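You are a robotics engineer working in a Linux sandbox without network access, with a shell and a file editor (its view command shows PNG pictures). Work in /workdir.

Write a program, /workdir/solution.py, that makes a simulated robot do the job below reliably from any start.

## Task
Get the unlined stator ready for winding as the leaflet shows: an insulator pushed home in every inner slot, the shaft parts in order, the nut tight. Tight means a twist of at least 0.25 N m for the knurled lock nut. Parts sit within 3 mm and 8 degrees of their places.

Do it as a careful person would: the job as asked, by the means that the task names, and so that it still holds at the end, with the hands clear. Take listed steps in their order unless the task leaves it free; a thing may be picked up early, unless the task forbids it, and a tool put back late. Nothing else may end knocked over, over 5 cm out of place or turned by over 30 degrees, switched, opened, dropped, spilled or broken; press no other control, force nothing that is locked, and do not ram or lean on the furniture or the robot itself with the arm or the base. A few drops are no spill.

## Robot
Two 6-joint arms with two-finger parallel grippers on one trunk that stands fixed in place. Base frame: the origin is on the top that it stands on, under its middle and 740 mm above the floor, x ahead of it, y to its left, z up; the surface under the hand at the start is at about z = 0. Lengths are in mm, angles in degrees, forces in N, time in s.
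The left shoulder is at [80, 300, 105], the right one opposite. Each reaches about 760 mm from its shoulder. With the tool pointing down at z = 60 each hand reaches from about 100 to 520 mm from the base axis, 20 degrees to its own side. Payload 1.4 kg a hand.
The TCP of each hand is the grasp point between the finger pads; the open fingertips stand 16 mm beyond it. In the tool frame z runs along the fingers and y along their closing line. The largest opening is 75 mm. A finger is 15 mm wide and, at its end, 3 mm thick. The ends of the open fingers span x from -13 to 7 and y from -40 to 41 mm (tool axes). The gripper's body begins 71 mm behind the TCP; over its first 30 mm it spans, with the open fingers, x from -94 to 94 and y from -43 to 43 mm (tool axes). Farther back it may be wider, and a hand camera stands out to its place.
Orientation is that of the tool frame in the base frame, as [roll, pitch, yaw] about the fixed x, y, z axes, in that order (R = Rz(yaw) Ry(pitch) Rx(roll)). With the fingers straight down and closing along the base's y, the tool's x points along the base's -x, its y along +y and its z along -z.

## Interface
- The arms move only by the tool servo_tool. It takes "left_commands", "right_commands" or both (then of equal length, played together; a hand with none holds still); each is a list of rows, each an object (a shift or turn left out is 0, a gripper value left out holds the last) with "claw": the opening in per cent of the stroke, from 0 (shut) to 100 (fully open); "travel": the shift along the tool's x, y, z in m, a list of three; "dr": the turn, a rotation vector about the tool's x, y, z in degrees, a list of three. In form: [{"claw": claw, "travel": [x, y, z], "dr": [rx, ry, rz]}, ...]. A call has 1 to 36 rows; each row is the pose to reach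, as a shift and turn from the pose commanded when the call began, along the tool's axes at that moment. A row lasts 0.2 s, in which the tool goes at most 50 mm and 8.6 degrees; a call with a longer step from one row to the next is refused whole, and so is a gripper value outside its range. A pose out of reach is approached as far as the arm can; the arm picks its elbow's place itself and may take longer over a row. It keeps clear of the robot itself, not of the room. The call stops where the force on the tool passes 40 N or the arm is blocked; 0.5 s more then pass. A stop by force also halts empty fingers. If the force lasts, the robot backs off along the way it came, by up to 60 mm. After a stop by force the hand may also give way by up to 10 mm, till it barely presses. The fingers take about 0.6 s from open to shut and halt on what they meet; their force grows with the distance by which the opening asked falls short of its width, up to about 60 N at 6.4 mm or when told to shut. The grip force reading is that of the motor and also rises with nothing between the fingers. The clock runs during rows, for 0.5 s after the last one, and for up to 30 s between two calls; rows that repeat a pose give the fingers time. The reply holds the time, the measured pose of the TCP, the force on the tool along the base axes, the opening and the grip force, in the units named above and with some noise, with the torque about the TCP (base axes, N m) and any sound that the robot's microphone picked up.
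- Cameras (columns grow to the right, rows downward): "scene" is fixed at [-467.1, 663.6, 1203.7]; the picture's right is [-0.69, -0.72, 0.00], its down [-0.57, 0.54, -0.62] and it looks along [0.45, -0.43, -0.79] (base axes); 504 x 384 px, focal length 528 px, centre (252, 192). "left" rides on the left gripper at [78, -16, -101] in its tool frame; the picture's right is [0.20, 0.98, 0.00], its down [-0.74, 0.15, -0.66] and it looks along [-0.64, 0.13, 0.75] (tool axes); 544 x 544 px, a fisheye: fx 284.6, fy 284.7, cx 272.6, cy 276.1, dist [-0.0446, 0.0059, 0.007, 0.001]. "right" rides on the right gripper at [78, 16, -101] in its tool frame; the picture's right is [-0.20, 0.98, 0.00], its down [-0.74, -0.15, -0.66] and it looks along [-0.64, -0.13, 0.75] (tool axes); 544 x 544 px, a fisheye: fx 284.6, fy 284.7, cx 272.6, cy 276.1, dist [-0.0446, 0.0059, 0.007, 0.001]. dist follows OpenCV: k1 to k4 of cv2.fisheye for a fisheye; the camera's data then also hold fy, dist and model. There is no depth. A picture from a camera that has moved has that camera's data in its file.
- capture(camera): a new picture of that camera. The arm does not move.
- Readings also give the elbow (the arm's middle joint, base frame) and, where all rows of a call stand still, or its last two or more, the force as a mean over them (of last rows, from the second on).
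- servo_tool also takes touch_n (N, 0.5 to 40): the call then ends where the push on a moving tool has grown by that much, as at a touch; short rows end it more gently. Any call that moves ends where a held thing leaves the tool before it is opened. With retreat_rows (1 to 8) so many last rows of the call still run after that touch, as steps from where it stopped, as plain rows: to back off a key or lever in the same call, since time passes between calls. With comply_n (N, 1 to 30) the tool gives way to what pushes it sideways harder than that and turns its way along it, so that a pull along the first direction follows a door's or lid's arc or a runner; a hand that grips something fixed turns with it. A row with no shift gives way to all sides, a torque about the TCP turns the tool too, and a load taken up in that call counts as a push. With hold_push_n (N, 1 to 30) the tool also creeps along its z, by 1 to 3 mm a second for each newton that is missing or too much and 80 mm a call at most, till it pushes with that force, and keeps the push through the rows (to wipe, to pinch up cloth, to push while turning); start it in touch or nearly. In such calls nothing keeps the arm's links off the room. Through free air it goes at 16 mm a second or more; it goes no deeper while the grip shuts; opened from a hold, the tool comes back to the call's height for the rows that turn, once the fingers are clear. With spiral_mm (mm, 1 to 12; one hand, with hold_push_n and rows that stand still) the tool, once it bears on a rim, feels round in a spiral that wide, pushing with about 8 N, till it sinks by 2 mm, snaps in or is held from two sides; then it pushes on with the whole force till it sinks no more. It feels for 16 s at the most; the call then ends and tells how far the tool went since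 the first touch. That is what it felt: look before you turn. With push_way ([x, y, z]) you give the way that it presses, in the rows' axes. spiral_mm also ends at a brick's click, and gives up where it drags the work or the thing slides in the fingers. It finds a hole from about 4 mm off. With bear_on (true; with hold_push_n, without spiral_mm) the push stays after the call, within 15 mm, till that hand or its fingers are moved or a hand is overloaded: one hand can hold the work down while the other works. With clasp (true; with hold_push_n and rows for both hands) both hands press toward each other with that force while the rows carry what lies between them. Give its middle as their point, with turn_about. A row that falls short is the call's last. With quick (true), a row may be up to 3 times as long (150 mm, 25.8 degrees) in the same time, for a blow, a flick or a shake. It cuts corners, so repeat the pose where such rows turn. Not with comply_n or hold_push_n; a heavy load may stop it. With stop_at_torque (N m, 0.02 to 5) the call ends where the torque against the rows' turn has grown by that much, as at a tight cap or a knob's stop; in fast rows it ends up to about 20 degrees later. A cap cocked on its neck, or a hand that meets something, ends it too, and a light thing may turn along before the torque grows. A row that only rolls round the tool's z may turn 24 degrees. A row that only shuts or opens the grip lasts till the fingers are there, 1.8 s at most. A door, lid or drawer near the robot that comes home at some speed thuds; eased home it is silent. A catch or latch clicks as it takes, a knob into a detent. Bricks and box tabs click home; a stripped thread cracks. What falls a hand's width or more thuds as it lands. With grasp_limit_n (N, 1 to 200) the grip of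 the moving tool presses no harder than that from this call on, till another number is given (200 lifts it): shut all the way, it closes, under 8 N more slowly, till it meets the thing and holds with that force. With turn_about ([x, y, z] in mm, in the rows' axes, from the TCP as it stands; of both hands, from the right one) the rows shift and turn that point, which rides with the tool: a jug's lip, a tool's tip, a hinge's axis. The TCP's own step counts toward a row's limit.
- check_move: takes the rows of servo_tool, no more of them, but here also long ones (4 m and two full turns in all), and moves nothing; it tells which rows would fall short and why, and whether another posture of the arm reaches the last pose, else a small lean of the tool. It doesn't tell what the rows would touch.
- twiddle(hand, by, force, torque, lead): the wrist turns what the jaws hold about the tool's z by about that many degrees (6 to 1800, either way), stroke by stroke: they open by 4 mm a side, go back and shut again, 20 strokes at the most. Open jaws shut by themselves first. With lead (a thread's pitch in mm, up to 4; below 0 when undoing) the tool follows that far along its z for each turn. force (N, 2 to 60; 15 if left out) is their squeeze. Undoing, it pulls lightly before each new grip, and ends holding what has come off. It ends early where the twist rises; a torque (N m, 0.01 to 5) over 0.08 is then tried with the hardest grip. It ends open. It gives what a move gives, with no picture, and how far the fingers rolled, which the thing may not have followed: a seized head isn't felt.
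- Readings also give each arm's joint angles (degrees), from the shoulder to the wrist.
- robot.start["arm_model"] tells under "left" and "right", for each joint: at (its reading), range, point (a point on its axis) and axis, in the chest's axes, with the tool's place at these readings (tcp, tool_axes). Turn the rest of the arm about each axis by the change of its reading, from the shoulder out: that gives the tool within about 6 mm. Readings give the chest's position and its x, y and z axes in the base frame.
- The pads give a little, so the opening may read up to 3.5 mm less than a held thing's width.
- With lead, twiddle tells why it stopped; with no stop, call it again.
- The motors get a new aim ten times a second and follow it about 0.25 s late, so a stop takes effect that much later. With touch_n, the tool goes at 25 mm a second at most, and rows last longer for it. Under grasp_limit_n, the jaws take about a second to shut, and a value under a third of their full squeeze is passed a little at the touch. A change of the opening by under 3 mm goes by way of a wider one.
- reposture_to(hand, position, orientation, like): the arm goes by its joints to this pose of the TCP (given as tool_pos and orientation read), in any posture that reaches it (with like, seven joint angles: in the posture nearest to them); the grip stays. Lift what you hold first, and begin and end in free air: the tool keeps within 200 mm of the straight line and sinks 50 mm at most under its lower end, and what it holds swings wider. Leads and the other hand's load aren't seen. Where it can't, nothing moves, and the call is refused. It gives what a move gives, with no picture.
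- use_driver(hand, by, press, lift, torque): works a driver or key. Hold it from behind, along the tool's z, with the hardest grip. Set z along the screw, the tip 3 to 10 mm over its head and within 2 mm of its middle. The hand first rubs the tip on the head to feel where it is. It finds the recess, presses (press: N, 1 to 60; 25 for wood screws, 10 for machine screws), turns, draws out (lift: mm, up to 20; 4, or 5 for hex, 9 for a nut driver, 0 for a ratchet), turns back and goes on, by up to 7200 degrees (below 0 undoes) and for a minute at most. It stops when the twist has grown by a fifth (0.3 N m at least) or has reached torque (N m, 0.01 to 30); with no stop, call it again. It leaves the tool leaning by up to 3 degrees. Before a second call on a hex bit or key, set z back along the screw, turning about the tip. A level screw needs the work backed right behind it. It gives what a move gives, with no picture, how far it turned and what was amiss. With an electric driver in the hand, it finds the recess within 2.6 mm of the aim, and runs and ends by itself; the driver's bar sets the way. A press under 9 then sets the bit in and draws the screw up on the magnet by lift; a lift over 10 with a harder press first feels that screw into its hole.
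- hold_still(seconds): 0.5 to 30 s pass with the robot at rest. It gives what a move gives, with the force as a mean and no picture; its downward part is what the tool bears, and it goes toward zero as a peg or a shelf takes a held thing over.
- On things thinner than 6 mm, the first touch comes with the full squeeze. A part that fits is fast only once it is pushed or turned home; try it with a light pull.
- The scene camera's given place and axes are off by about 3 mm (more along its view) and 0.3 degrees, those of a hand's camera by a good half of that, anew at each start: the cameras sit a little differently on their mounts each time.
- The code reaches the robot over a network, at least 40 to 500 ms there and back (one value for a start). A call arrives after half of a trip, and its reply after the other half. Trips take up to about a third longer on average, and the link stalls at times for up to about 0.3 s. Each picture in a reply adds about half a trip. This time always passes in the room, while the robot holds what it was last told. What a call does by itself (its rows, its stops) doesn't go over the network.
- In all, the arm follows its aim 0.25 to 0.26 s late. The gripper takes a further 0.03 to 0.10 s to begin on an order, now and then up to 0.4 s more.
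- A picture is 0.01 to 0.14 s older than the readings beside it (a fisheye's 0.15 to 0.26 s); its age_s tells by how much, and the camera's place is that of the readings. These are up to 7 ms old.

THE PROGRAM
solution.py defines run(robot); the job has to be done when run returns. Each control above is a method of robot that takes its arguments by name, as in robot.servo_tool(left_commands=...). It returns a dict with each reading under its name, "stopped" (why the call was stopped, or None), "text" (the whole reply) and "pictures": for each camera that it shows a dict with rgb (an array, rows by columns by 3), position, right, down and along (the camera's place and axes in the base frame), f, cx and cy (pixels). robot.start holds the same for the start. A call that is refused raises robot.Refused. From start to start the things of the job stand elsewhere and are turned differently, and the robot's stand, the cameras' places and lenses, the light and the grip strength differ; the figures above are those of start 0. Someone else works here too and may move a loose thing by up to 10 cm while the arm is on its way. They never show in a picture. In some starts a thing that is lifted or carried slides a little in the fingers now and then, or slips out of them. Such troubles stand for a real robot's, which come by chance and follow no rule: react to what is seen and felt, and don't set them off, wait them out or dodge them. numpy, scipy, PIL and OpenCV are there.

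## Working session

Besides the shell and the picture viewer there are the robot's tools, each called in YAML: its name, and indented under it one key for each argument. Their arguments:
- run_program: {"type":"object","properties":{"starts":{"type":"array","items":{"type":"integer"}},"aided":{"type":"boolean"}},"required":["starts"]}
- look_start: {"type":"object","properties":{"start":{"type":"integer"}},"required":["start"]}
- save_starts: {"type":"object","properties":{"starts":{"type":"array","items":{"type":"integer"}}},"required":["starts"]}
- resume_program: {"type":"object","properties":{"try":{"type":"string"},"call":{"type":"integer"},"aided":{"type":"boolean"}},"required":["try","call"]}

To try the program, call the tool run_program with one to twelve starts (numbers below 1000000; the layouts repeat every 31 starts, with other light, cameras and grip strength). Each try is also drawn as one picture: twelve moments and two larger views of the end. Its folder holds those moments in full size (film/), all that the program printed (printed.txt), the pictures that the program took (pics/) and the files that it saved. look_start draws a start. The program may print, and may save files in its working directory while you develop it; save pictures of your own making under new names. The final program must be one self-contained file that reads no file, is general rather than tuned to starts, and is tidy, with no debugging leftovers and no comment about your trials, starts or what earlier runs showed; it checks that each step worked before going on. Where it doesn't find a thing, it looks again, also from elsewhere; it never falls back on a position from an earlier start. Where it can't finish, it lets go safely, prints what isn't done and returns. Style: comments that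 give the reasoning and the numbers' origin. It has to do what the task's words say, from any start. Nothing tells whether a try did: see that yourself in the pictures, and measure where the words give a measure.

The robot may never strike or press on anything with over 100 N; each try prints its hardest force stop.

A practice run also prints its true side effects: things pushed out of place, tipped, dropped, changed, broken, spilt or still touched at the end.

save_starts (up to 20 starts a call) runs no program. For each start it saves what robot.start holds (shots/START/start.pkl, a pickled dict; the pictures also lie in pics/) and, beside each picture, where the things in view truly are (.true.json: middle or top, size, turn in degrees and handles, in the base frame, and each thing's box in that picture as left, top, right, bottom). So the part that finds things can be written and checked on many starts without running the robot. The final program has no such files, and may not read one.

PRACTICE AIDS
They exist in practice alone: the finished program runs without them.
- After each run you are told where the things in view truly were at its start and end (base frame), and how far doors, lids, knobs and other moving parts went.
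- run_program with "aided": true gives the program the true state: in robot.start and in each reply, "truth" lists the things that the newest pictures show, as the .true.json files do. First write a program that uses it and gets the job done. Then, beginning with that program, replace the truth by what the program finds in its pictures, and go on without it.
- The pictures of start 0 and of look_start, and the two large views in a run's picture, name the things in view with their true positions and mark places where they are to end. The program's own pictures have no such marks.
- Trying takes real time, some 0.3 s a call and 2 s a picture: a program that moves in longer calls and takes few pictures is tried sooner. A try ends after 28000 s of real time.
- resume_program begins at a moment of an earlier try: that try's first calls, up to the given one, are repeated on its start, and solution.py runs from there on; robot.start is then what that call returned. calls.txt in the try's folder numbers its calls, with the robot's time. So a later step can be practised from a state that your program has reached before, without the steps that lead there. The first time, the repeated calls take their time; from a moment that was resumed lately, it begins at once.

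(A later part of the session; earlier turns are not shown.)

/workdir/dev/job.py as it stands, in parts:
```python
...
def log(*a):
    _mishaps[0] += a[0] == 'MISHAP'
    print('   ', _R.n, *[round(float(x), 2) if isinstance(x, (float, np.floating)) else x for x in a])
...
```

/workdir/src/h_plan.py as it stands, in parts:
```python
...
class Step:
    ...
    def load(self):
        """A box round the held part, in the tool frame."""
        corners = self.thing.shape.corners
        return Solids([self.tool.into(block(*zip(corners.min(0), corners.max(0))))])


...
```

run_program:
  starts: [90,121]
  aided: true

```text
start 90: the program ran to its end; ended at 361 s after 194 calls; force stops 0; side effects: none; picture: runs/031_start90/film.png
truly, at the start (base frame, mm): slot insulator middle [199.0, 372.0, 16.0], turned 102.0 degrees; slot insulator middle [302.0, 324.0, 16.0], turned -72.0 degrees; slot insulator middle [236.0, 239.0, 28.0], turned 2.0 degrees; slot insulator middle [77.0, 129.0, 16.0], turned -8.0 degrees; slot insulator middle [323.0, 189.0, 16.0], turned 93.0 degrees; slot insulator middle [155.0, 145.0, 16.0], turned -139.0 degrees; slot insulator middle [154.0, 109.0, 16.0], turned -10.0 degrees; slot insulator middle [388.0, -142.0, 16.0], turned 41.0 degrees; slot insulator middle [237.0, -165.0, 28.0], turned 1.0 degrees; slot insulator middle [187.0, -219.0, 16.0], turned -147.0 degrees; slot insulator middle [238.0, -233.0, 28.0], turned 1.0 degrees; slot insulator middle [333.0, -270.0, 16.0], turned -160.0 degrees; slot insulator middle [290.0, -306.0, 16.0], turned -29.0 degrees; slot insulator middle [165.0, -376.0, 16.0], turned 161.0 degrees; red hub guard middle [45.0, 162.0, 6.0], turned 89.0 degrees; brass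 shaft spacer middle [158.0, -5.0, 17.0], turned 94.0 degrees
truly, at the end (base frame, mm): slot insulator middle [199.0, 372.0, 16.0], turned 102.0 degrees; slot insulator middle [236.0, 239.0, 28.0], turned 2.0 degrees; slot insulator middle [80.0, 125.0, 16.0], turned 2.0 degrees; slot insulator middle [323.0, 189.0, 16.0], turned 93.0 degrees; slot insulator middle [155.0, 145.0, 16.0], turned -139.0 degrees; slot insulator middle [154.0, 109.0, 16.0], turned -10.0 degrees; slot insulator middle [388.0, -142.0, 16.0], turned 41.0 degrees; slot insulator middle [237.0, -165.0, 28.0], turned 1.0 degrees; slot insulator middle [187.0, -219.0, 16.0], turned -147.0 degrees; slot insulator middle [238.0, -233.0, 28.0], turned 1.0 degrees; slot insulator middle [333.0, -270.0, 16.0], turned -160.0 degrees; slot insulator middle [290.0, -306.0, 16.0], turned -29.0 degrees; slot insulator middle [165.0, -376.0, 16.0], turned 161.0 degrees; red hub guard middle [285.0, -10.0, 84.0], turned -16.0 degrees; brass shaft spacer middle [158.0, -5.0, 17.0], turned 94.0 degrees; green index plate middle [319.0, -357.0, 5.0], turned 113.0 degrees
    120 sightings [9, 11] stator [285.6  -9.4   0. ]
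wall 12:31:06
STEP n=120 t=153 red hub guard [ 46.1 162.5   6. ] up left yaw 0 lean 33 -> ('bench', array([  64., -112.,    0.]), 'up')
    125 match 0.99
    125 close look True [0.9 0.8 0.  0.  0.  0. ]
    126 barred left [132.4   7.3 130.8  71.4 113.  -31.9] [ 41.6 151.8  53.2]
    126 MISHAP the left arm would come too near the robot itself
STEP n=127 t=218 red hub guard [ 47.  163.3   6. ] up right yaw 0 lean 36 -> None
    134 match 0.83
    134 close look True [-0.5 -2.2  0.   0.   0.   0. ]
    138 settle 2.71 [-0.1  0.5 -0.7  0.2 -0.   0. ] [0. 0. 0. 0. 0. 0.]
    139 settle 0.49 [ 0.  -0.1  0.   0.   0.1 -0.1] [-0.1  0.3 -0.4  0.1 -0.   0. ]
    140 width 49.7 52.0
    144 lock 13 [-0.2  0.2  0.1]
    144 in hand 0.73 [ 3.2 -0.5 -0.2  0.   0.5  0. ]
    146 settle 1.54 [-0.  -0.3  0.   0.   0.1  0.2] [-0.   0.3 -0.4  0.1  0.   0. ]
    147 settle 1.57 [ 0.2 -0.1 -0.1  0.2 -0.1  0.2] [-0.1  0.1 -0.4  0.2  0.1  0.1]
    148 settle 0.69 [-0.   0.2 -0.1  0.2 -0.1  0.2] [ 0.   0.  -0.5  0.3  0.   0.3]
    149 upright [ 0.9 -1.  -6.  -0.7  0.1 -0.5]
    150 lower 18.02 [ -1.1  -1.9 -20.9  -0.8   0.6  -0.2]
    151 lower 32.9 [ -1.5  -1.2 -35.3  -0.7   0.6  -0. ]
    152 lower 47.3 [ -1.   -1.3 -49.7  -0.7   0.6  -0.1]
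    153 lower 61.7 [ -0.8  -1.5 -64.   -0.7   0.6  -0.1]
    154 lower 76.0 [ -0.4  -1.  -78.   -0.3   0.6  -0.1]
    155 lower 85.5 [ -0.4   0.2 -86.8   0.1   0.4  -0.1]
before green index plate [ 327.1 -331.8    5. ]
    157 tow right [ 327.4 -331.8   24. ] [ 0.  0. -1.] [ -7.8 -44.3   0. ]
    163 settle 1.46 [ 0.  -0.2  0.5 -0.4 -0.1 -0.3] [ 0.   0.1 -0.5  0.3  0.   0.3]
    164 towed [ 3.9 11.6  1.1  2.7 -0.7 -0.5]
aimed [ 319.3 -376.1    5. ]
    174 found green index plate [ 318.9 -356.8    5. ] 1.0 0.0 0.7
seen [ 318.9 -356.8    5. ]
before lock nut [ 403.2 -405.3    7. ]
    174 tow right [ 403.4 -405.2   28. ] [ 0.  0. -1.] [ 34.5 -28.9   0. ]
    179 settle 2.24 [-0.1  0.2  0.2 -0.3 -0.1 -0.5] [ 0.   0.  -0.4  0.3 -0.   0.2]
    180 settle 0.94 [-0.1 -0.   0.2 -0.1 -0.1  0.1] [-0.   0.1 -0.3  0.1 -0.1 -0.1]
    181 towed [ 0.1  1.6 -3.   0.3 -0.  -0.1]
aimed [ 437.6 -434.2    7. ]
    191 found lock nut [ 406.9 -408.8    7. ] 1.0 0.0 0.85
seen [ 406.9 -408.8    7. ]
END 360.8 12:34:55

start 121: the program ran to its end; ended at 293 s after 192 calls; force stops 0; side effects: none; picture: runs/031_start121/film.png
truly, at the start (base frame, mm): slot insulator middle [199.0, 372.0, 16.0], turned 102.0 degrees; slot insulator middle [302.0, 324.0, 16.0], turned -72.0 degrees; slot insulator middle [236.0, 239.0, 28.0], turned 2.0 degrees; slot insulator middle [77.0, 129.0, 16.0], turned -8.0 degrees; slot insulator middle [323.0, 189.0, 16.0], turned 93.0 degrees; slot insulator middle [155.0, 145.0, 16.0], turned -139.0 degrees; slot insulator middle [154.0, 109.0, 16.0], turned -10.0 degrees; slot insulator middle [388.0, -142.0, 16.0], turned 41.0 degrees; slot insulator middle [237.0, -165.0, 28.0], turned 1.0 degrees; slot insulator middle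 [187.0, -219.0, 16.0], turned -147.0 degrees; slot insulator middle [238.0, -233.0, 28.0], turned 1.0 degrees; slot insulator middle [333.0, -270.0, 16.0], turned -160.0 degrees; slot insulator middle [290.0, -306.0, 16.0], turned -29.0 degrees; slot insulator middle [165.0, -376.0, 16.0], turned 161.0 degrees; red hub guard middle [45.0, 162.0, 6.0], turned 89.0 degrees; brass shaft spacer middle [158.0, -5.0, 17.0], turned 94.0 degrees
truly, at the end (base frame, mm): slot insulator middle [199.0, 372.0, 16.0], turned 102.0 degrees; slot insulator middle [302.0, 324.0, 16.0], turned -72.0 degrees; slot insulator middle [236.0, 239.0, 28.0], turned 2.0 degrees; slot insulator middle [74.0, 118.0, 6.0], turned -30.0 degrees; slot insulator middle [323.0, 189.0, 16.0], turned 93.0 degrees; slot insulator middle [155.0, 145.0, 16.0], turned -139.0 degrees; slot insulator middle [154.0, 109.0, 16.0], turned -10.0 degrees; slot insulator middle [388.0, -142.0, 16.0], turned 41.0 degrees; slot insulator middle [237.0, -165.0, 28.0], turned 1.0 degrees; slot insulator middle [187.0, -219.0, 16.0], turned -147.0 degrees; slot insulator middle [238.0, -233.0, 28.0], turned 1.0 degrees; slot insulator middle [333.0, -270.0, 16.0], turned -160.0 degrees; slot insulator middle [290.0, -306.0, 16.0], turned -29.0 degrees; slot insulator middle [165.0, -376.0, 16.0], turned 161.0 degrees; red hub guard middle [285.0, -10.0, 84.0], turned 7.0 degrees; brass shaft spacer middle [158.0, -5.0, 17.0], turned 94.0 degrees
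    120 sightings [10, 11] stator [285.6  -9.4   0. ]
wall 12:30:38
STEP n=120 t=118 red hub guard [ 45.9 163.2   6. ] up left yaw 0 lean 33 -> ('bench', array([  68., -112.,    0.]), 'up')
    125 match 1.0
    125 close look True [1.3 0.2 0.  0.  0.  0. ]
    126 barred left [132.    7.4 130.4  71.9 113.  -32.2] [ 42.2 150.9  54.6]
    126 MISHAP the left arm would come too near the robot itself
STEP n=127 t=174 red hub guard [ 47.2 163.4   6. ] up right yaw 0 lean 36 -> None
    132 match 0.84
    132 close look True [-0.8 -2.   0.   0.   0.   0. ]
    136 settle 2.41 [-0.1  0.2 -0.  -0.4  0.3 -0. ] [0. 0. 0. 0. 0. 0.]
    137 settle 1.27 [ 0.1  0.3 -0.2  0.   0.1  0. ] [-0.1  0.1 -0.  -0.2  0.2 -0. ]
    138 width 49.3 52.0
    142 lock 13 [-0.1 -0.1  0.4]
    142 in hand 0.8 [ 1.9 -0.2 -1.7  0.   0.7  0. ]
    144 settle 0.99 [ 0.1  0.1 -0.1 -0.  -0.1  0.1] [-0.   0.2 -0.1 -0.2  0.2 -0. ]
    145 upright [ 1.6 -2.2 -8.  -0.5  0.6 -0.5]
    146 lower 20.04 [ -1.2  -2.1 -23.8  -0.6   0.9  -0.4]
    147 lower 35.8 [ -1.7  -1.6 -39.9  -0.5   1.    0.1]
    148 lower 51.93 [ -1.8  -0.5 -55.   -0.3   0.8  -0. ]
    149 lower 67.01 [ -1.6  -0.4 -68.9  -0.1   0.5  -0.1]
    150 lower 80.89 [  0.3   0.3 -83.8  -0.1   0.    0.4]
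    151 lower 85.5 [  0.3   0.1 -87.3  -0.1   0.1   0.2]
before green index plate [ 326.7 -331.8    5. ]
    153 tow right [ 326.9 -331.8   24. ] [ 0.  0. -1.] [ -7.8 -44.3   0. ]
    159 settle 3.21 [ 0.2 -0.7  0.4  0.2 -0.1  0.3] [-0.   0.2 -0.1 -0.2  0.2 -0. ]
    160 settle 1.61 [ 0.2  0.1 -0.1 -0.1 -0.2  0.2] [ 0.1 -0.2  0.2 -0.1  0.1  0.1]
    161 towed [ 1.8 10.  -1.6  2.  -0.3 -0.4]
aimed [ 318.8 -376.1    5. ]
    171 found green index plate [ 320.4 -361.7    5. ] 1.0 0.0 0.7
seen [ 320.4 -361.7    5. ]
before lock nut [ 402.7 -405.6    7. ]
    171 tow right [ 403.  -405.5   28. ] [ 0.  0. -1.] [ 34.5 -28.9   0. ]
    178 settle 1.15 [ 0.   0.3 -0.2  0.3 -0.2 -0.2] [ 0.1 -0.2  0.2 -0.1  0.1  0.2]
    179 towed [-0.6  2.2 -4.1  0.1  0.3 -0.1]
aimed [ 437.2 -434.5    7. ]
    189 found lock nut [ 315.  -441.1    7. ] 1.0 0.0 0.81
seen [ 315.  -441.1    7. ]
END 292.9 12:34:05
```

```bash
cd /workdir; cat src/a_geometry.py src/b_shapes.py
```

```text
import collections
import contextlib
import functools
import itertools
import math
import re

import cv2
import numpy as np
from scipy.ndimage import uniform_filter
from scipy.optimize import least_squares, linear_sum_assignment
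from scipy.spatial import ConvexHull
from scipy.spatial.transform import Rotation

# Lengths are in mm and angles in degrees throughout.

# ---------------------------------------------------------------- geometry

UP = np.array([0.0, 0.0, 1.0])
DOWN = np.diag([-1.0, 1.0, -1.0])      # tool axes with the fingers straight down


def rot_x(a):
    c, s = math.cos(math.radians(a)), math.sin(math.radians(a))
    return np.array([[1, 0, 0], [0, c, -s], [0, s, c]])


def rot_y(a):
    c, s = math.cos(math.radians(a)), math.sin(math.radians(a))
    return np.array([[c, 0, s], [0, 1, 0], [-s, 0, c]])


def rot_z(a):
    c, s = math.cos(math.radians(a)), math.sin(math.radians(a))
    return np.array([[c, -s, 0], [s, c, 0], [0, 0, 1]])


def from_rotvec(v):
    return cv2.Rodrigues(np.radians(np.asarray(v, float)))[0]


def to_rotvec(R):
    return Rotation.from_matrix(R).as_rotvec(degrees=True)


def norm(v):
    return float(np.linalg.norm(v))


def wrap(a, period=360.0):
    return (a + period / 2) % period - period / 2


def heading(v):
    return math.degrees(math.atan2(v[1], v[0]))


def polar(radius, angle):
    a = np.radians(angle)
    return np.stack([radius * np.cos(a), radius * np.sin(a), 0 * a * radius], -1)


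class Pose:
    """A rigid frame: place p and axes R (as columns)."""

    def __init__(self, p, R=np.eye(3)):
        self.p, self.R = np.array(p, float), R

    def __mul__(self, other):
        return Pose(self.p + self.R @ other.p, self.R @ other.R)

    def inv(self):
        return Pose(-self.R.T @ self.p, self.R.T)

    def out(self, points):
        """Points given in this frame, in the parent frame."""
        return np.asarray(points, float) @ self.R.T + self.p

    def into(self, points):
        return (np.asarray(points, float) - self.p) @ self.R

    def moved(self, shift):
        return Pose(self.p + shift, self.R)

    def nudged(self, x):
        """Shifted by x[:3] and turned about its own origin by the rotation vector x[3:]."""
        return Pose(self.p + x[:3], from_rotvec(x[3:6]) @ self.R)

    def toward(self, other, t):
        turn = from_rotvec(t * to_rotvec(other.R @ self.R.T))
        return Pose(self.p + t * (other.p - self.p), turn @ self.R)

    def apart(self, other):
        return norm(self.p - other.p), norm(to_rotvec(self.R @ other.R.T))


# -------------------------------------------------------------- kinematics
# Link lengths and joint ranges are those of robot.start["arm_model"], taken at the
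# readings (0, 0, 90, 0, 90, 0). The two arms mirror each other; side is +1 for the left.

JOINT_LOW = np.array([-148.0, -88, 2, -88, 2, -118])
JOINT_HIGH = np.array([173.0, 118, 175, 88, 178, 118])
FLANGE = np.array([[0, 0, 1.0], [0, 1, 0], [-1, 0, 0]])


def shoulder(side):
    return np.array([60.0, 300.0 * side, 105.0])


def chain(side, q):
    """The tool's pose, a point on each joint's axis, and the axes."""
    R1 = rot_z(-side * q[0])
    p2 = shoulder(side) + 20 * R1[:, 0]
    p3 = p2 + 264 * (R1 @ rot_y(q[1]))[:, 2]
    p4 = p3 + R1 @ rot_y(q[1] + q[2] - 90) @ [245, 0, 60]
    R4 = R1 @ rot_y(q[1] + q[2] + q[3] - 90)
    p5 = p4 + 74 * R4[:, 0]
    R5 = R4 @ rot_z(side * (q[4] - 90))
    R6 = R5 @ rot_x(-side * q[5])
    axes = [-side * UP, R1[:, 1], R1[:, 1], R1[:, 1], side * R4[:, 2], -side * R5[:, 0]]
    return (Pose(p5 + R6 @ [166.3, 0, -44], R6 @ FLANGE),
            np.array([shoulder(side), p2, p3, p4, p5, p5]), np.array(axes))


def forward(side, q):
    return chain(side, q)[0]


def inverse(side, pose):
    """Joint angles (elbow up) for a tool pose, or None if it lies too far off."""
    wrist = pose.p - 166.3 * pose.R[:, 2] - 44 * pose.R[:, 0] - shoulder(side)
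    azimuth = heading(wrist)
    M = rot_z(-azimuth) @ pose.R @ FLANGE.T
    pitch = wrap(heading([M[0, 0], -M[2, 0]]) - 90) + 90
    sway = math.degrees(math.asin(max(-1.0, min(1.0, M[1, 0]))))
    M = rot_z(-sway) @ rot_y(-pitch) @ M
    r = math.hypot(wrist[0], wrist[1]) - 20 - 74 * math.cos(math.radians(pitch))
    z = wrist[2] + 74 * math.sin(math.radians(pitch))
    span = math.hypot(r, z)
    cosine = (264 ** 2 + span ** 2 - 245 ** 2 - 60 ** 2) / (2 * 264 * span)
    if abs(cosine) > 1:
        return None
    q2 = math.atan2(r, z) - math.acos(cosine)
    forearm = heading([r - 264 * math.sin(q2), 264 * math.cos(q2) - z]) + heading([245, 60])
    q2 = math.degrees(q2)
    return np.array([-side * azimuth, q2, forearm - q2 + 90, pitch - forearm,
                     90 + side * sway, -side * heading([M[1, 1], M[2, 1]])])


def joint_room(q):
    """Degrees left before the nearest end of a joint's range."""
    return -180.0 if q is None else float(min((q - JOINT_LOW).min(), (JOINT_HIGH - q).min()))


def camera_mount(side):
    """The hand camera in the tool frame, as specified."""
    u, _, v = np.linalg.svd([[0.2030 * side, -0.7385, -0.6430],
                             [0.9792, 0.1535 * side, 0.1328 * side],
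                             [0.0, -0.6566, 0.7543]])
    return Pose([78.0, -16.0 * side, -101.0], u @ v)


# ------------------------------------------------------------------ shapes
# Sizes were measured in hand-camera pictures, against the arms' own travel.

SLOTS = 14
SLOT_STEP = 360.0 / SLOTS
CORE_RADIUS, CORE_BOTTOM, CORE_TOP = 76.0, 58.0, 78.5
EYELET_CIRCLE, EYELET_RADIUS = 65.6, 5.3       # the white liners of the outer slots, flush with the core
SLOT_CIRCLE = 50.1                     # the middle of each inner slot's wide end
SHAFT_RADIUS, SHAFT_TOP = 7.5, 164.0
EYELETS = polar(EYELET_CIRCLE, np.arange(SLOTS) * SLOT_STEP) + CORE_TOP * UP


def circle(radius):
    return polar(radius, np.arange(0, 360, 10.0))


def teardrop(radius):
    """An insulator's outline round the middle of its wide end; the narrow end lies toward -x."""
    flank = 90 + TAPER
    return np.r_[polar(radius, np.linspace(-flank, flank, 15)),
                 polar(radius - 3.1, np.linspace(flank, 360 - flank, 9)) - [TEARDROP_LENGTH, 0, 0]]


def resting_axes(down):
    """The axes of a part that rests with this direction of its own frame down."""
    down = np.array(down) / norm(down)
    axis = np.cross(UP, down)
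    return from_rotvec((axis / norm(axis) if norm(axis) else np.array([1, 0, 0]))
                       * math.degrees(math.acos(-down[2])))


class Shape:
    """A kind of part. Its frame has the origin in its foot and z along its bore.

    tint weighs the logs of red, green and blue so that the part is lighter than all that lies
    round it, by about contrast; downs are the directions on which it can rest.
    """

    def __init__(self, name, layers, bore, tint, contrast, downs, period=0.0):
        self.name, self.bore, self.tint, self.contrast, self.period = name, bore, tint, contrast, period
        self.solids = [np.r_[outline + low * UP, outline + high * UP] for outline, low, high in layers]
        self.corners = np.concatenate(self.solids)
        self.middle = (self.corners.min(0) + self.corners.max(0)) / 2
        self.height, self.radius = self.corners[:, 2].max(), self.corners[:, 0].max()
        self.rests = [resting_axes(down) for down in downs]

    def resting(self, R, middle, floor):
        """The pose with these axes that has its middle over that point and lies on the floor."""
        p = middle - R @ self.middle
        return Pose([p[0], p[1], floor - (self.corners @ R[2]).min()], R)


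def ring(name, diameter, height, bore, tint, contrast, period=0.0):
    return Shape(name, [(circle(diameter / 2), 0, height)], circle(bore / 2), tint, contrast,
                 [(0, 0, -1), (1, 0, 0)], period)


TEARDROP_LENGTH, TAPER = 11.9, 15.0    # between the middles of the two round ends; a flank's slant
BODY_LENGTH = 21.5                     # what goes into the slot; the cuff stays above the core
WHITE = (0.5, -2.0, 2.5)
# Lying, an insulator rests on its cuff and its foot, so 3.7 degrees off level.
INSULATOR = Shape("insulator", [(teardrop(7.4), BODY_LENGTH, 32.0), (teardrop(6.0), 0, BODY_LENGTH)],
                  teardrop(4.8), WHITE, 0.5,
                  [(0, 0, -1), (-0.26, 0.97, -0.065), (-0.26, -0.97, -0.065), (1, 0, -0.065), (0, 0, 1)], 360.0)
CUFF = Shape("cuff", [(teardrop(7.4), BODY_LENGTH, 32.0)], teardrop(4.8), WHITE, 0.5, [])     # what shows of one in its slot
GUARD = ring("red hub guard", 52, 12, 19.5, (1, -1, 0), 0.9)
SPACER = ring("brass spacer", 24.5, 34, 15.5, (0.6, 0.4, -1), 0.7)
PLATE = ring("green index plate", 53, 10, 15.5, (-0.3, 1.6, -0.8), 0.6, SLOT_STEP)
COLLAR = ring("black collar", 30, 20, 15.5, (0.8, -1.8, 0), 1.0)
NUT = ring("lock nut", 36, 14, 15.0, (1.0, -1.2, 1.2), 0.5)
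SHAFT_PARTS = [GUARD, SPACER, PLATE, COLLAR, NUT]      # in the leaflet's order
COLOURED = [GUARD, SPACER, PLATE]
WEIGHTS = {INSULATOR: 0.0, GUARD: 0.25, SPACER: 0.75, PLATE: 1.0, COLLAR: 0.6, NUT: 0.7}   # N, from the wrist's sag


class Solids:
    """Some convex bodies, each given by its corners."""

    def __init__(self, bodies):
        faces = [np.unique(ConvexHull(body).equations.round(5), axis=0) for body in bodies]
        self.corners, self.faces = np.concatenate(bodies), np.concatenate(faces)
        self.firsts = np.cumsum([0] + [len(f) for f in faces[:-1]])

    def outside(self, points):
        return points @ self.faces[:, :3].T + self.faces[:, 3]

    def gap(self, points):
        """How far the nearest of these points is from the bodies, or a little less."""
        return float(np.maximum.reduceat(self.outside(points), self.firsts, 1).min()) if len(points) else 99.0

    def hide(self, eye, points, margin):
        """Which points lie behind one of the bodies, grown by margin, as seen from eye."""
        near, far = self.outside(eye) - margin, self.outside(points) - margin
        cross = near / (near - far + 1e-9)
        enter = np.maximum.reduceat(np.where(far < near, cross, 0), self.firsts, 1)
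        leave = np.minimum.reduceat(np.where(far >= near, cross, 1), self.firsts, 1)
        return (enter < np.minimum(leave, 1)).any(1)


def block(xs, ys, zs):
    return np.array(list(itertools.product(xs, ys, zs)), float)


def finger_bodies(opening):
    """The fingers in the tool frame: flat wedges, 3 mm thick at the tip and 25 mm at the root."""
    profile = [(6, 16), (10, -65), (-97, -65), (-97, -53), (-9, 16)]
    finger = np.array([(x, opening / 2 + thick * (3 + 0.28 * (16 - z)), z) for x, z in profile for thick in (0, 1)])
    return [finger, finger * [1, -1, 1], block((-100, 10), (-43, 43), (-65, -101))]


@functools.cache
def fingers(opening):
    return Solids(finger_bodies(opening))


@functools.cache
def hand(side, opening):
    """The whole hand in the tool frame: fingers and palm, wrist, camera and its stalk."""
    wrist = np.array([[x - 44, y, z] for x, y, _ in polar(36.0, np.arange(0, 360, 45.0)) for z in (-100, -200)])
    return Solids(finger_bodies(opening) + [wrist, block((68, 110), (-31 * side, -side), (-97, -139)),
                                            block((-20, 72), (-31 * side, 15 * side), (-108, -139))])
```

```bash
cd /workdir; cat src/c_vision.py src/d_parts.py src/f_calibrate.py
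```

```text
# ------------------------------------------------------------------ vision

class View:
    """A hand-camera picture, with the best estimate of where the camera stood."""

    def __init__(self, picture, arm, stance):
        self.rgb, self.arm, self.stance, self.opening = picture["rgb"], arm, stance, arm.opening
        self.focal = np.array([picture["f"], picture["fy"]])
        self.centre = np.array([picture["cx"], picture["cy"]])
        self.lens = picture["dist"]
        self.pose = stance.camera(arm.model)
        self.eyelets = None            # (indices, pixels) once the stator is found in it
        self.sighting = None           # what it then tells about the arm's errors

    def bend(self, t):
        k, s = self.lens, t * t
        return 1 + s * (k[0] + s * (k[1] + s * (k[2] + s * k[3])))

    def pixels(self, points, pose=None):
        X = (pose or self.pose).into(points)
        r = np.hypot(X[..., 0], X[..., 1]) + 1e-9
        t = np.minimum(np.arctan2(r, X[..., 2]), 1.5)
        return X[..., :2] * (t * self.bend(t) / r)[..., None] * self.focal + self.centre

    def rays(self, pixels):
        x = (np.asarray(pixels, float) - self.centre) / self.focal
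        t = d = np.linalg.norm(x, axis=-1) + 1e-9
        for _ in range(6):
            t = d / self.bend(t)
        return np.concatenate([x * (np.sin(t) / d)[..., None], np.cos(t)[..., None]], -1) @ self.pose.R.T

    def ground(self, pixels, z):
        """Where these pixels' rays meet the level z."""
        d = self.rays(pixels)
        return self.pose.p + d * ((z - self.pose.p[2]) / np.minimum(d[..., 2], -1e-3))[..., None]

    def shows(self, points, margin=2.5):
        """Which points lie in the picture and are not hidden by the hand."""
        points, seat = np.asarray(points, float), self.arm.model.seat
        uv = self.pixels(points)
        in_tool = seat.out(self.pose.into(points.reshape(-1, 3)))
        hidden = fingers(round(self.opening)).hide(seat.p, in_tool, margin).reshape(points.shape[:-1])
        # The lens lights a circle of 300 px; the wrist fills the picture below row 400.
        return (np.linalg.norm(uv - self.centre, axis=-1) < 294) & (abs(uv - [272, 201]) < [269, 199]).all(-1) & ~hidden

    def sample(self, image, points):
        uv = self.pixels(points).astype(np.float32)
        flat = uv.reshape(-1, uv.shape[-2], 2) if uv.ndim > 1 else uv.reshape(1, 1, 2)
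        return cv2.remap(image, flat, None, cv2.INTER_LINEAR).reshape(uv.shape[:-1] + image.shape[2:])

    def patch(self, image, middle, half, step):
        """The level square round middle, as if seen from straight above (x across, y down)."""
        return self.sample(image, middle + grid(half, step))

    def whiteness(self):
        """Log of the weakest colour: high only on white things, and free of the exposure."""
        return np.log(self.rgb.min(2).astype(np.float32) + 20)


def grid(half, step):
    a = np.arange(-round(half / step), round(half / step) + 1) * step
    x, y = np.meshgrid(a, a)
    return np.stack([x, y, 0 * x], -1)


def summit(score):
    """The best score and its offset in cells from the middle; no offset if it is on the border."""
    i, j = np.unravel_index(score.argmax(), score.shape)
    if not (0 < i < score.shape[0] - 1 and 0 < j < score.shape[1] - 1):
        return float(score[i, j]), None
    return float(score[i, j]), np.array([j + vertex(*score[i, j - 1:j + 2]) - (score.shape[1] - 1) / 2,
                                         i + vertex(*score[i - 1:i + 2, j]) - (score.shape[0] - 1) / 2, 0])


def vertex(a, b, c):
    """Place of the top of the parabola through three evenly spaced values."""
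    return 0.5 * (c - a) / (2 * b - a - c + 1e-9)


def correlate(image, template, mask):
    """Normalised correlation under a mask, damped where the picture is nearly flat."""
    mask = (mask / mask.sum()).astype(np.float32)
    template = template - (template * mask).sum()
    kernel = (template * mask / math.sqrt((template ** 2 * mask).sum())).astype(np.float32)
    image = image - np.float32(image.mean())
    mean = cv2.matchTemplate(image, mask, cv2.TM_CCORR)
    spread = cv2.matchTemplate(image * image, mask, cv2.TM_CCORR) - mean ** 2
    return cv2.matchTemplate(image, kernel, cv2.TM_CCORR) / np.sqrt(np.maximum(spread, 0) + 0.05 ** 2)


def eyelet_score(image, step, scale=1.0):
    r = np.linalg.norm(grid(8.0, step), axis=-1) / scale
    return correlate(image, np.exp(-0.5 * ((r - EYELET_RADIUS) / 0.9) ** 2), (r > 2.7) & (r <= 8.0))


def fit_camera(view, stator, indices, pixels):
    """Move the view's pose so that the eyelets fall on their pixels; gives each one's miss."""
    start, points = view.pose, stator.out(EYELETS[indices])
    fit = least_squares(lambda x: (view.pixels(points, start.nudged(x)) - pixels).ravel(),
                        np.zeros(6), loss="cauchy", f_scale=0.3)
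    view.pose = start.nudged(fit.x)
    return np.linalg.norm(fit.fun.reshape(-1, 2), axis=1)


def lock_on_stator(view, stator, reaches=(5.0, 1.5)):
    """Fix the camera's pose from the eyelets, given a pose good to a few millimetres."""
    white, start, step = view.whiteness(), view.pose, 0.4
    for reach in reaches:
        indices, pixels = [], []
        for k, point in enumerate(stator.out(EYELETS)):
            score, offset = summit(eyelet_score(view.patch(white, point, 8.0 + reach, step), step))
            if score > 0.55 and offset is not None:
                indices.append(k)
                pixels.append(view.pixels(point + offset * step))
        if len(indices) < 6:
            view.pose = start
            return False
        indices, pixels = np.array(indices), np.array(pixels)
        good = fit_camera(view, stator, indices, pixels) < 0.5
    if good.sum() < max(6, 0.65 * len(good)):
        view.pose = start
        return False
    view.eyelets = indices[good], pixels[good]
    fit_camera(view, stator, *view.eyelets)
    return True


def search_stator(view, near=None):
    """Find the circle of 14 eyelets with no good prior. Gives the stator's pose as this view has it.

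    If near is given, that pose is kept and the view's pose is fitted to it instead.
    """
    step, half = 1.25, 250.0 if near is None else 150.0
    middle = view.ground([272, 130], CORE_TOP) if near is None else near.p + CORE_TOP * UP
    # An arm that is degrees out sees things up to a sixth too small or too large.
    white = view.patch(view.whiteness(), middle, half, step)
    score = np.max([eyelet_score(white, step, scale) for scale in (0.84, 1.0, 1.16)], 0)
    rows, cols = np.nonzero((score > 0.5) & (score >= cv2.dilate(score, np.ones((9, 9)))))
    if len(rows) < 8:
        return None
    spots = middle[0] + 1j * middle[1] + (cols + 1j * rows - (len(score) - 1) / 2 * (1 + 1j)) * step
    centres = (middle + grid(half - 60, 4.0)).reshape(-1, 3) @ [1, 1j, 0]
    d = (spots[None] - centres[:, None]).astype(np.complex64)
    votes = (np.exp(-((abs(d) - EYELET_CIRCLE) / 9) ** 2 + 1j * SLOTS * np.angle(d))).sum(1)
    best = abs(votes).argmax()
    if abs(votes[best]) < 4.5:
        return None
    yaw = math.degrees(np.angle(votes[best])) / SLOTS
    if near is not None:
        yaw = heading(near.R[:, 0]) + wrap(yaw - heading(near.R[:, 0]), SLOT_STEP)
    stator = Pose([centres[best].real, centres[best].imag, 0], rot_z(yaw))
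    # An arm that is not yet calibrated sees the circle as an ellipse, so match it affinely.
    model, guess = np.c_[EYELETS[:, :2], np.ones(SLOTS)], stator.out(EYELETS) @ [1, 1j, 0]
    for reach in (10, 7, 4):
        gaps = abs(guess[:, None] - spots[None])
        indices = np.nonzero(gaps.min(1) < reach)[0]
        if len(indices) < 8:
            return None
        found = spots[gaps.argmin(1)[indices]]
        guess = model @ np.linalg.lstsq(model[indices], found, rcond=None)[0]
    pixels = view.pixels(np.c_[found.real, found.imag, np.full(len(found), CORE_TOP)])
    start = view.pose
    if near is not None:
        view.pose, stator = near * stator.inv() * view.pose, near
    fit_camera(view, stator, indices, pixels)
    if lock_on_stator(view, stator, (3.0, 1.5)) and len(view.eyelets[0]) >= 8 \
            and view.pose.apart(start)[1] < 12:
        return stator
    view.pose, view.eyelets = start, None
    return None


# ------------------------------------------------------- parts in pictures

def trace(view, pose, corners, count):
    """Points spread evenly round a convex body's outline, their outward normals in the picture,
    and a test for pixels that the body covers."""
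    uv = view.pixels(pose.out(corners))
    loop = cv2.convexHull(uv.astype(np.float32), returnPoints=False)[:, 0]
    after = np.roll(loop, -1)
    sides = uv[after] - uv[loop]
    lengths = np.linalg.norm(sides, axis=1) + 1e-9
    along = (np.arange(count) + 0.5) / count * lengths.sum()
    k = np.searchsorted(np.cumsum(lengths), along)
    share = 1 - (np.cumsum(lengths)[k] - along) / lengths[k]
    normals = sides[:, ::-1] * [1, -1] / lengths[:, None]

    def covers(pixels):
        return ((pixels[:, None] - uv[loop]) * normals).sum(2).max(1) < 0.3

    return corners[loop[k]] + share[:, None] * (corners[after[k]] - corners[loop[k]]), normals[k], covers


def outline(view, shape, pose):
    """The edges that a part shows in a view: points in its frame, and their normals in the picture."""
    traces, edges = [trace(view, pose, solid, 48) for solid in shape.solids], []
    for own in traces:
        shown = np.ones(48, bool)
        for other in traces:
            if other is not own:
                shown &= ~other[2](view.pixels(pose.out(own[0])))
        edges.append((own[0][shown], own[1][shown]))
    sight = pose.into(view.pose.p) - shape.middle
    if abs(sight[2]) > 0.35 * norm(sight):
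        end = (shape.height if sight[2] > 0 else 0) * UP
        bore, normals, _ = trace(view, pose, shape.bore + end, 20 if shape.tint is WHITE else 32)
        edges.append((bore, -normals))
        if shape.tint is not WHITE:
            edges.append(trace(view, pose, circle(shape.radius) + end, 32)[:2])
    return [np.concatenate(column) for column in zip(*edges)]


def open_outline(view, shape, pose, least=0.5):
    """The outline without what the hand or the picture's edge hides; None if too little is left."""
    points, normals = outline(view, shape, pose)
    shown = view.shows(pose.out(points))
    return (points[shown], normals[shown]) if shown.mean() > least else None


def slopes(image, blur):
    image = cv2.GaussianBlur(image, (0, 0), blur)
    return cv2.Sobel(image, -1, 1, 0) / 8, cv2.Sobel(image, -1, 0, 1) / 8


class Edges:
    """The edges in the piece of a picture round a point. A clear one counts for nearly 1.

    An insulator is whiter than all round it, so its edges have a known sign. The rings are shiny
    or dark, and any change of colour counts for them: their edge directions are kept as doubled angles.
    """

    def __init__(self, view, shape, point, blur, reach=20.0):
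        scale = 1.25 * view.focal[0] / norm(point - view.pose.p)
        half = min(260, int(scale * (norm(np.ptp(shape.corners, axis=0)) / 2 + reach)) + 6)
        middle = np.clip(np.round(view.pixels(point)), 0, 543)
        piece = np.log(cv2.getRectSubPix(view.rgb, (2 * half + 1,) * 2, tuple(middle)) + np.float32(12))
        self.corner, self.signed = middle - half, shape.tint is WHITE
        knee = 0.1 / math.hypot(blur, 1.0)
        if self.signed:
            x, y = slopes(piece @ np.float32(shape.tint), blur)
            self.field = -np.dstack([x, y]) / np.sqrt(x * x + y * y + knee ** 2)[..., None]
        else:
            x, y = slopes(piece @ np.float32([[0.4, 1.2, -0.7], [0.4, -1.2, -0.7], [0.2, 0, 1.4]]), blur)
            power = (x * x + y * y).sum(2) + 1e-9
            self.field = (np.dstack([(x * x - y * y).sum(2), 2 * (x * y).sum(2)])
                          / np.sqrt(power * (power + knee ** 2))[..., None])

    def score(self, pixels, normals):
        """The mean match of each row of outline pixels."""
        field = cv2.remap(self.field, (pixels - self.corner).astype(np.float32), None, cv2.INTER_LINEAR)
        x, y = normals.T
        if not self.signed:
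            x, y = x * x - y * y, 2 * x * y
        match = field[..., 0] * x + field[..., 1] * y
        return np.where(match > 0, match * np.sqrt(abs(match)), 0.3 * match).mean(1)


def refine(view, shape, pose, ways, pivot, steps=(1.5, 0.8, 0.8, 0.4, 0.4, 0.2, 0.1), cost=0.0, least=0.5):
    """Slide and turn a pose along these ways (rows of shift and turn about the pivot) to fit best.

    Each unit gone along a way takes cost times its square off the match.
    """
    def moved(x):
        return Pose(pivot).nudged(x @ ways) * Pose(-pivot) * pose

    edges, gone = Edges(view, shape, pose.out(shape.middle), 0.8), np.zeros(len(ways))
    tries = np.array(list(itertools.product((0, -1, 1), repeat=len(ways))))
    for number, step in enumerate(steps):
        if number % 3 == 0:
            shown = open_outline(view, shape, moved(gone), least)
            if shown is None:
                return 0.0, pose
            origin, base = gone, view.pixels(moved(gone).out(shown[0]))
            drifts = np.array([view.pixels(moved(gone + e).out(shown[0])) - base for e in np.eye(len(ways))])
        options = gone + step * tries
        scores = edges.score(base + np.tensordot(options - origin, drifts, 1), shown[1])
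        best = (scores - cost * (options ** 2).sum(1)).argmax()
        gone = options[best]
    return float(scores[best]), moved(gone)


def settle_on_floor(view, shape, pose):
    """Refine the place and the turn of a part that rests on something level."""
    ways = np.array([[1, 0, 0, 0, 0, 0], [0, 1, 0, 0, 0, 0], [0, 0, 0, 0, 0, 4.0]])
    is_round = shape is not INSULATOR and pose.R[2, 2] > 0.9
    return refine(view, shape, pose, ways[:2] if is_round else ways, pose.out(shape.middle))


def standout(view, shape, pose):
    """How much of its usual contrast in colour a part has against what lies round it, from 0 to 1."""
    points, normals = trace(view, pose, shape.corners, 48)[:2]
    pixels, step = view.pixels(pose.out(points)), normals * 3.5 * view.focal[0] / norm(pose.p - view.pose.p)
    inner, outer = (np.log(cv2.remap(view.rgb, np.float32([ring]), None, cv2.INTER_LINEAR)[0] + 12.0) @ shape.tint
                    for ring in (pixels - 1.5 * step, pixels + step))
    return np.clip(np.median(inner - outer) / shape.contrast, 0, 1)


def best_match(view, shape, poses, reach):
    """Try these poses, each shifted level by up to reach. Gives the best one's match and pose."""
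    edges, found = Edges(view, shape, poses[0].out(shape.middle), 1.2, reach + 8), []
    shifts = grid(reach, min(1.5, max(1.0, reach / 7))).reshape(-1, 3)
    for pose in poses:
        shown = open_outline(view, shape, pose)
        if shown is not None:
            middle = pose.out(shape.middle)
            slides = view.pixels(middle + shifts) - view.pixels(middle)
            scores = edges.score(view.pixels(pose.out(shown[0]))[None] + slides[:, None], shown[1])
            found.append((scores.max(), pose.moved(shifts[scores.argmax()])))
    found.sort(key=lambda f: -f[0])
    match, pose = max([settle_on_floor(view, shape, pose) for score, pose in found[:4] if score > 0.8 * found[0][0]],
                      key=lambda f: f[0], default=(0.0, poses[0]))
    if shape in COLOURED and match > 0:
        # These stand out by over 0.7 even with an insulator on them, and look-alikes by under 0.45.
        match += 0.35 * (standout(view, shape, pose) - 0.6)
    return match, pose


def rest_poses(view, shape, pixel, floor, rests):
    """The ways in which a part whose middle shows at this pixel may rest on that floor."""
    poses = []
    for R in rests:
        height = shape.resting(R, shape.middle, floor).out(shape.middle)[2]
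        span = 360 if shape is INSULATOR else 180 if R[2, 2] < 0.9 else 1
        poses += [shape.resting(rot_z(yaw) @ R, view.ground(pixel, height), floor) for yaw in range(0, span, 15)]
    return poses


def fit_in_jaws(view, shape, part, tool, pinch):
    """Refine the pose of a held part. The jaws centre it, but it may have slid or swung between them."""
    (x, y, z), still = tool.R.T, np.zeros(3)
    across = np.cross(y, part.out(shape.middle) - view.pose.p)
    across /= norm(across)
    # Its distance from the camera shows only in its size, and that only if its outline is large and clear.
    ways = np.array([np.r_[across, still], np.r_[0.6 * y, still], np.r_[still, 2.5 * y]]
                    + [np.r_[1.6 * np.cross(across, y), still]] * (shape in COLOURED))

    def fit(ahead, aside, swing):
        start = Pose(pinch).nudged(np.r_[ahead * z + aside * x, swing * y]) * Pose(-pinch) * part
        return refine(view, shape, start, ways, pinch, cost=0.004, least=0.2)

    match, seen = fit(0, 0, 0)
    if match < 0.5:
        # In the hand's shadow a part matches badly even where it is, so another pose has to be far better.
        others = itertools.starmap(fit, itertools.product((-10, -5, 0, 5, 10), (-6, 0, 6), (-24, -12, 0, 12, 24)))
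        _, seen = max([(max(0.5, match + 0.15), seen), *others], key=lambda f: f[0])
    log('in hand', match, pose_miss(part.inv() * seen, Pose([0, 0, 0])))  #DBG
    return seen


def rise_over(views, shape, seat, rises):
    """How well these views bear out a part at one of these heights over its seat, and which that is."""
    middle, scores, play = seat.out(shape.middle), [], grid(0.6, 0.6).reshape(-1, 3)
    for view in views:
        shown = open_outline(view, shape, seat)
        if shown is not None:
            places = seat.out(shown[0]) + (np.multiply.outer(rises, UP)[:, None] + play).reshape(-1, 1, 3)
            scores.append(Edges(view, shape, middle, 0.8, 28).score(view.pixels(places), shown[1]).reshape(len(rises), -1))
    if not scores:
        return 0.0, 0.0
    # The shaft may hide a part from one side, so the worst of several views is left out.
    scores = np.sort(scores, 0)[len(scores) > 2:].mean(0).max(1)
    return float(scores.max()), float(rises[scores.argmax()])


def notch_turn(view, pose):
    """How far the plate's notches are turned from where this pose has them, and how clearly they show."""
    angles = np.arange(0, 360, SLOT_STEP / 8)
    points = pose.out(polar(np.array([[24.5], [25.5], [26.5]]), angles) + PLATE.height * UP)
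    shade = -np.log(view.sample(view.rgb, points) + np.float32(12)) @ np.float32(PLATE.tint)
    teeth = (shade.mean(0) * np.exp(1j * np.radians(SLOTS * angles))).reshape(SLOTS, 8).mean(1)
    teeth = teeth[view.shows(points).all(0).reshape(SLOTS, 8).all(1)]
    if len(teeth) < 3:
        return 0.0, 0.0
    votes = (teeth / (abs(teeth) + 0.02)).mean()
    return math.degrees(np.angle(votes)) / SLOTS, abs(votes)


# ------------------------------------------------------------- calibration

def stator_frame(x):
    return Pose([x[0], x[1], 0.0], rot_z(x[2]))


def pose_miss(a, b):
    return np.r_[a.p - b.p, to_rotvec(a.R @ b.R.T)]


class Sighting:
    """A view's camera pose in the stator's frame, and how far that is to be trusted."""

    def __init__(self, view, stator):
        self.arm, self.stance, self.pose = view.arm, view.stance, stator.inv() * view.pose
        points = stator.out(EYELETS[view.eyelets[0]])
        slope = np.array([(view.pixels(points, view.pose.nudged(0.01 * e)) - view.pixels(points)).ravel()
                          for e in np.eye(6)]).T / 0.01
        # An eyelet is found to about 0.12 px, and a joint is where its model says to 0.08 degrees.
        _, joints, axes = chain(self.stance.side, self.stance.q)
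        wobble = 0.08 * np.c_[np.radians(np.cross(axes, view.pose.p - joints)), axes]
        spread = 0.12 ** 2 * np.linalg.inv(slope.T @ slope) + wobble.T @ wobble \
            + np.diag([0.2, 0.2, 0.2, 0.03, 0.03, 0.03]) ** 2
        self.weight = np.linalg.inv(np.linalg.cholesky(spread))


def calibrate(arms, stator, sightings):
    """Fit the arms' reading errors and the stator's place to all that the cameras saw."""
    def unpack(x):
        errors = USUAL_ERROR + ERROR_SPREAD * x[3:].reshape(len(arms), -1)
        return stator_frame(x), {arm: ArmModel(arm.side, e) for arm, e in zip(arms, errors)}

    def misses(x):
        frame, models = unpack(x)
        return np.concatenate([x[3:]] + [s.weight @ pose_miss(s.stance.camera(models[s.arm]), frame * s.pose)
                                         for s in sightings])

    x = np.concatenate([stator.p[:2], [heading(stator.R[:, 0])]]
                       + [(arm.model.errors - USUAL_ERROR) / ERROR_SPREAD for arm in arms])
    fit = least_squares(misses, x, loss="soft_l1", f_scale=2.0, ftol=1e-4)
    stator, models = unpack(fit.x)
    for arm in arms:
        arm.model = models[arm]
    return stator


def learn(arms, stator, views):
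    """Look for the stator in the views that haven't shown it yet, and calibrate. Gives its place, if known.

    Each fit makes it easier to find in the other views, so this goes on as long as it is found in more.
    """
    for _ in range(4):
        before = sum(view.sighting is not None for view in views)
        for view in views:
            if view.sighting is None and (found := search_stator(view, stator)) is not None:
                stator, view.sighting = found, Sighting(view, found)
        sightings = [view.sighting for view in views if view.sighting is not None]
        if len(sightings) == before:
            break
        stator = calibrate(arms, stator, sightings)
        for view in views:
            view.pose = view.stance.camera(view.arm.model)
    return stator
```

View /workdir/runs/031_start121/film.png

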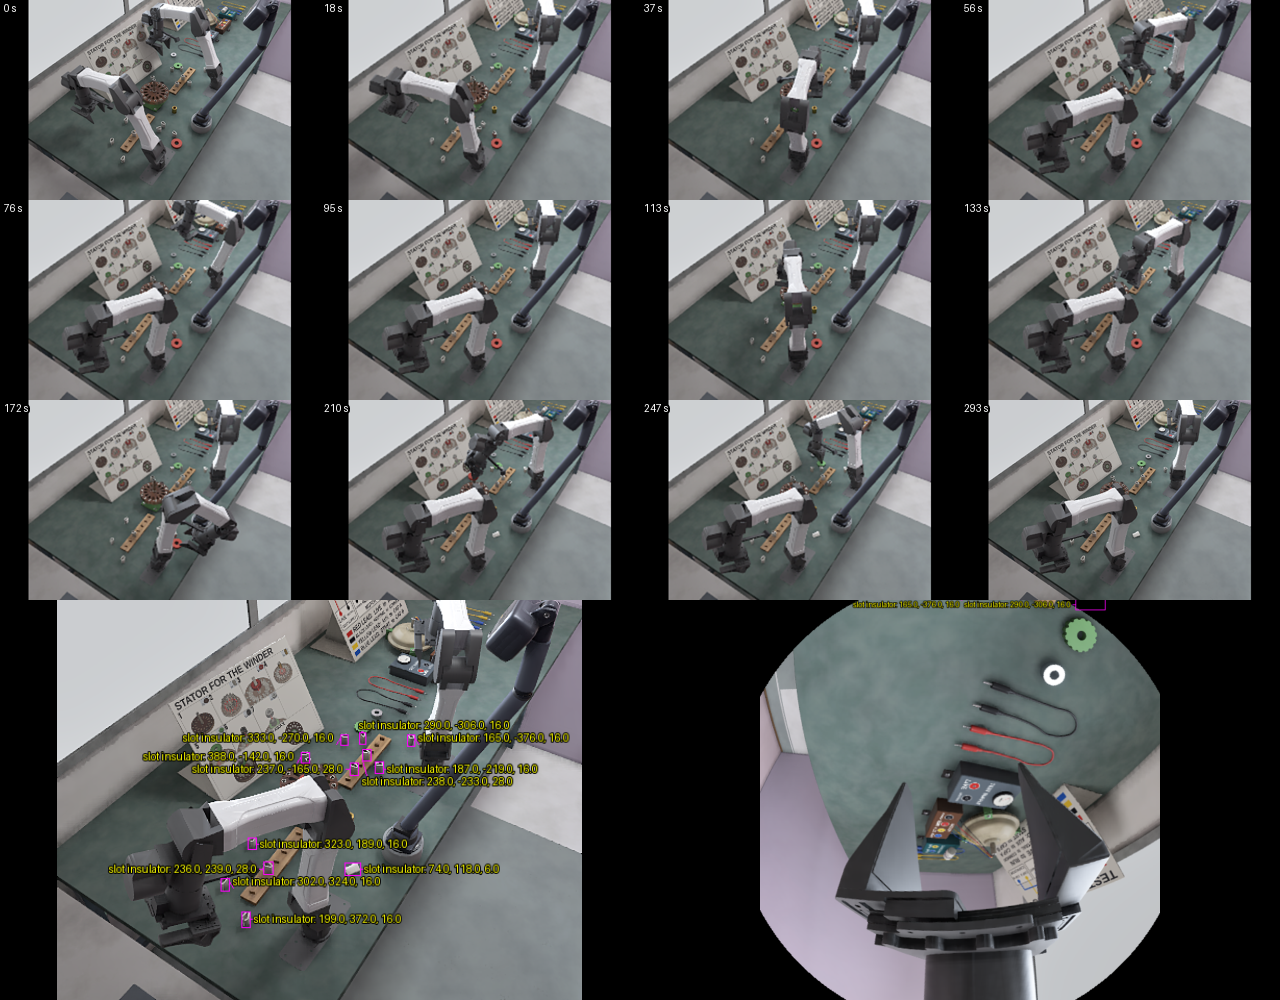

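```bash
cd /workdir; export OMP_NUM_THREADS=1; cat > tmp/sl.py <<'E'
import pickle,glob,sys,numpy as np
for run in sorted(glob.glob('runs/02[5-9]_*')+glob.glob('runs/030_*')):
    try: f=open(run+'/log.pkl','rb')
    except: continue
    es=[]
    while True:
        try: es.append(pickle.load(f))
        except Exception: break
    es=[e for e in es if e.get('call')=='servo_tool']
    lastgrip=None
    for i,e in enumerate(es):
        r=e.get('reply',{})
        if 'grasp_limit_n' in e['args']: lastgrip=(e['n'],r.get('time'),r.get('left_tool_pos') if 'left_commands' in e['args'] else r.get('right_tool_pos'),r.get('left_grip_width') if 'left_commands' in e['args'] else r.get('right_grip_width'))
        if r.get('stopped') and 'left the tool' in str(r['stopped']):
            side='left' if 'left_commands' in e['args'] else 'right'
            print(run[5:],e['n'],'dt %.1f'%(r['time']-lastgrip[1]),'dn',e['n']-lastgrip[0],'w',lastgrip[3],'from',lastgrip[2],'at',r[side+'_tool_pos'])
E
python3 tmp/sl.py
```

```text
027_start40 531 dt 9.7 dn 3 w 20.9 from [282.5, -84.8, 17.9] at [351.2, 354.3, 193.1]
027_start40 659 dt 8.6 dn 6 w 21.7 from [362.0, 533.5, 42.1] at [242.2, 196.8, 153.6]
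027_start50 772 dt 2.5 dn 1 w 34.1 from [118.0, -119.6, 26.5] at [118.3, -121.1, 51.6]
027_start56 500 dt 6.4 dn 3 w 22.0 from [370.2, 22.9, 37.3] at [296.9, 318.6, 260.4]
027_start60 777 dt 4.5 dn 3 w 33.8 from [387.2, -295.1, 21.3] at [311.2, -183.5, 186.6]
028_start33 463 dt 0.0 dn 0 w 0.1 from [131.3, 319.1, 34.5] at [131.3, 319.1, 34.5]
028_start55 633 dt 25.4 dn 15 w 34.0 from [430.8, -294.9, 31.9] at [224.9, -53.3, 234.5]
029_start42 673 dt 0.0 dn 0 w 0.0 from [326.7, 219.3, 122.6] at [326.7, 219.3, 122.6]
030_start71 630 dt 23.9 dn 13 w 22.5 from [226.5, -88.1, 11.6] at [153.9, 81.6, 95.6]
030_start71 929 dt 5.2 dn 3 w 35.3 from [348.1, -141.4, 15.8] at [347.1, -4.7, 127.3]
030_start72 749 dt 4.1 dn 3 w 34.2 from [297.6, -378.2, 10.7] at [302.1, -263.5, 177.5]
030_start87 555 dt 4.0 dn 3 w 52.9 from [368.0, 197.7, 17.8] at [296.4, 306.3, 216.7]
```

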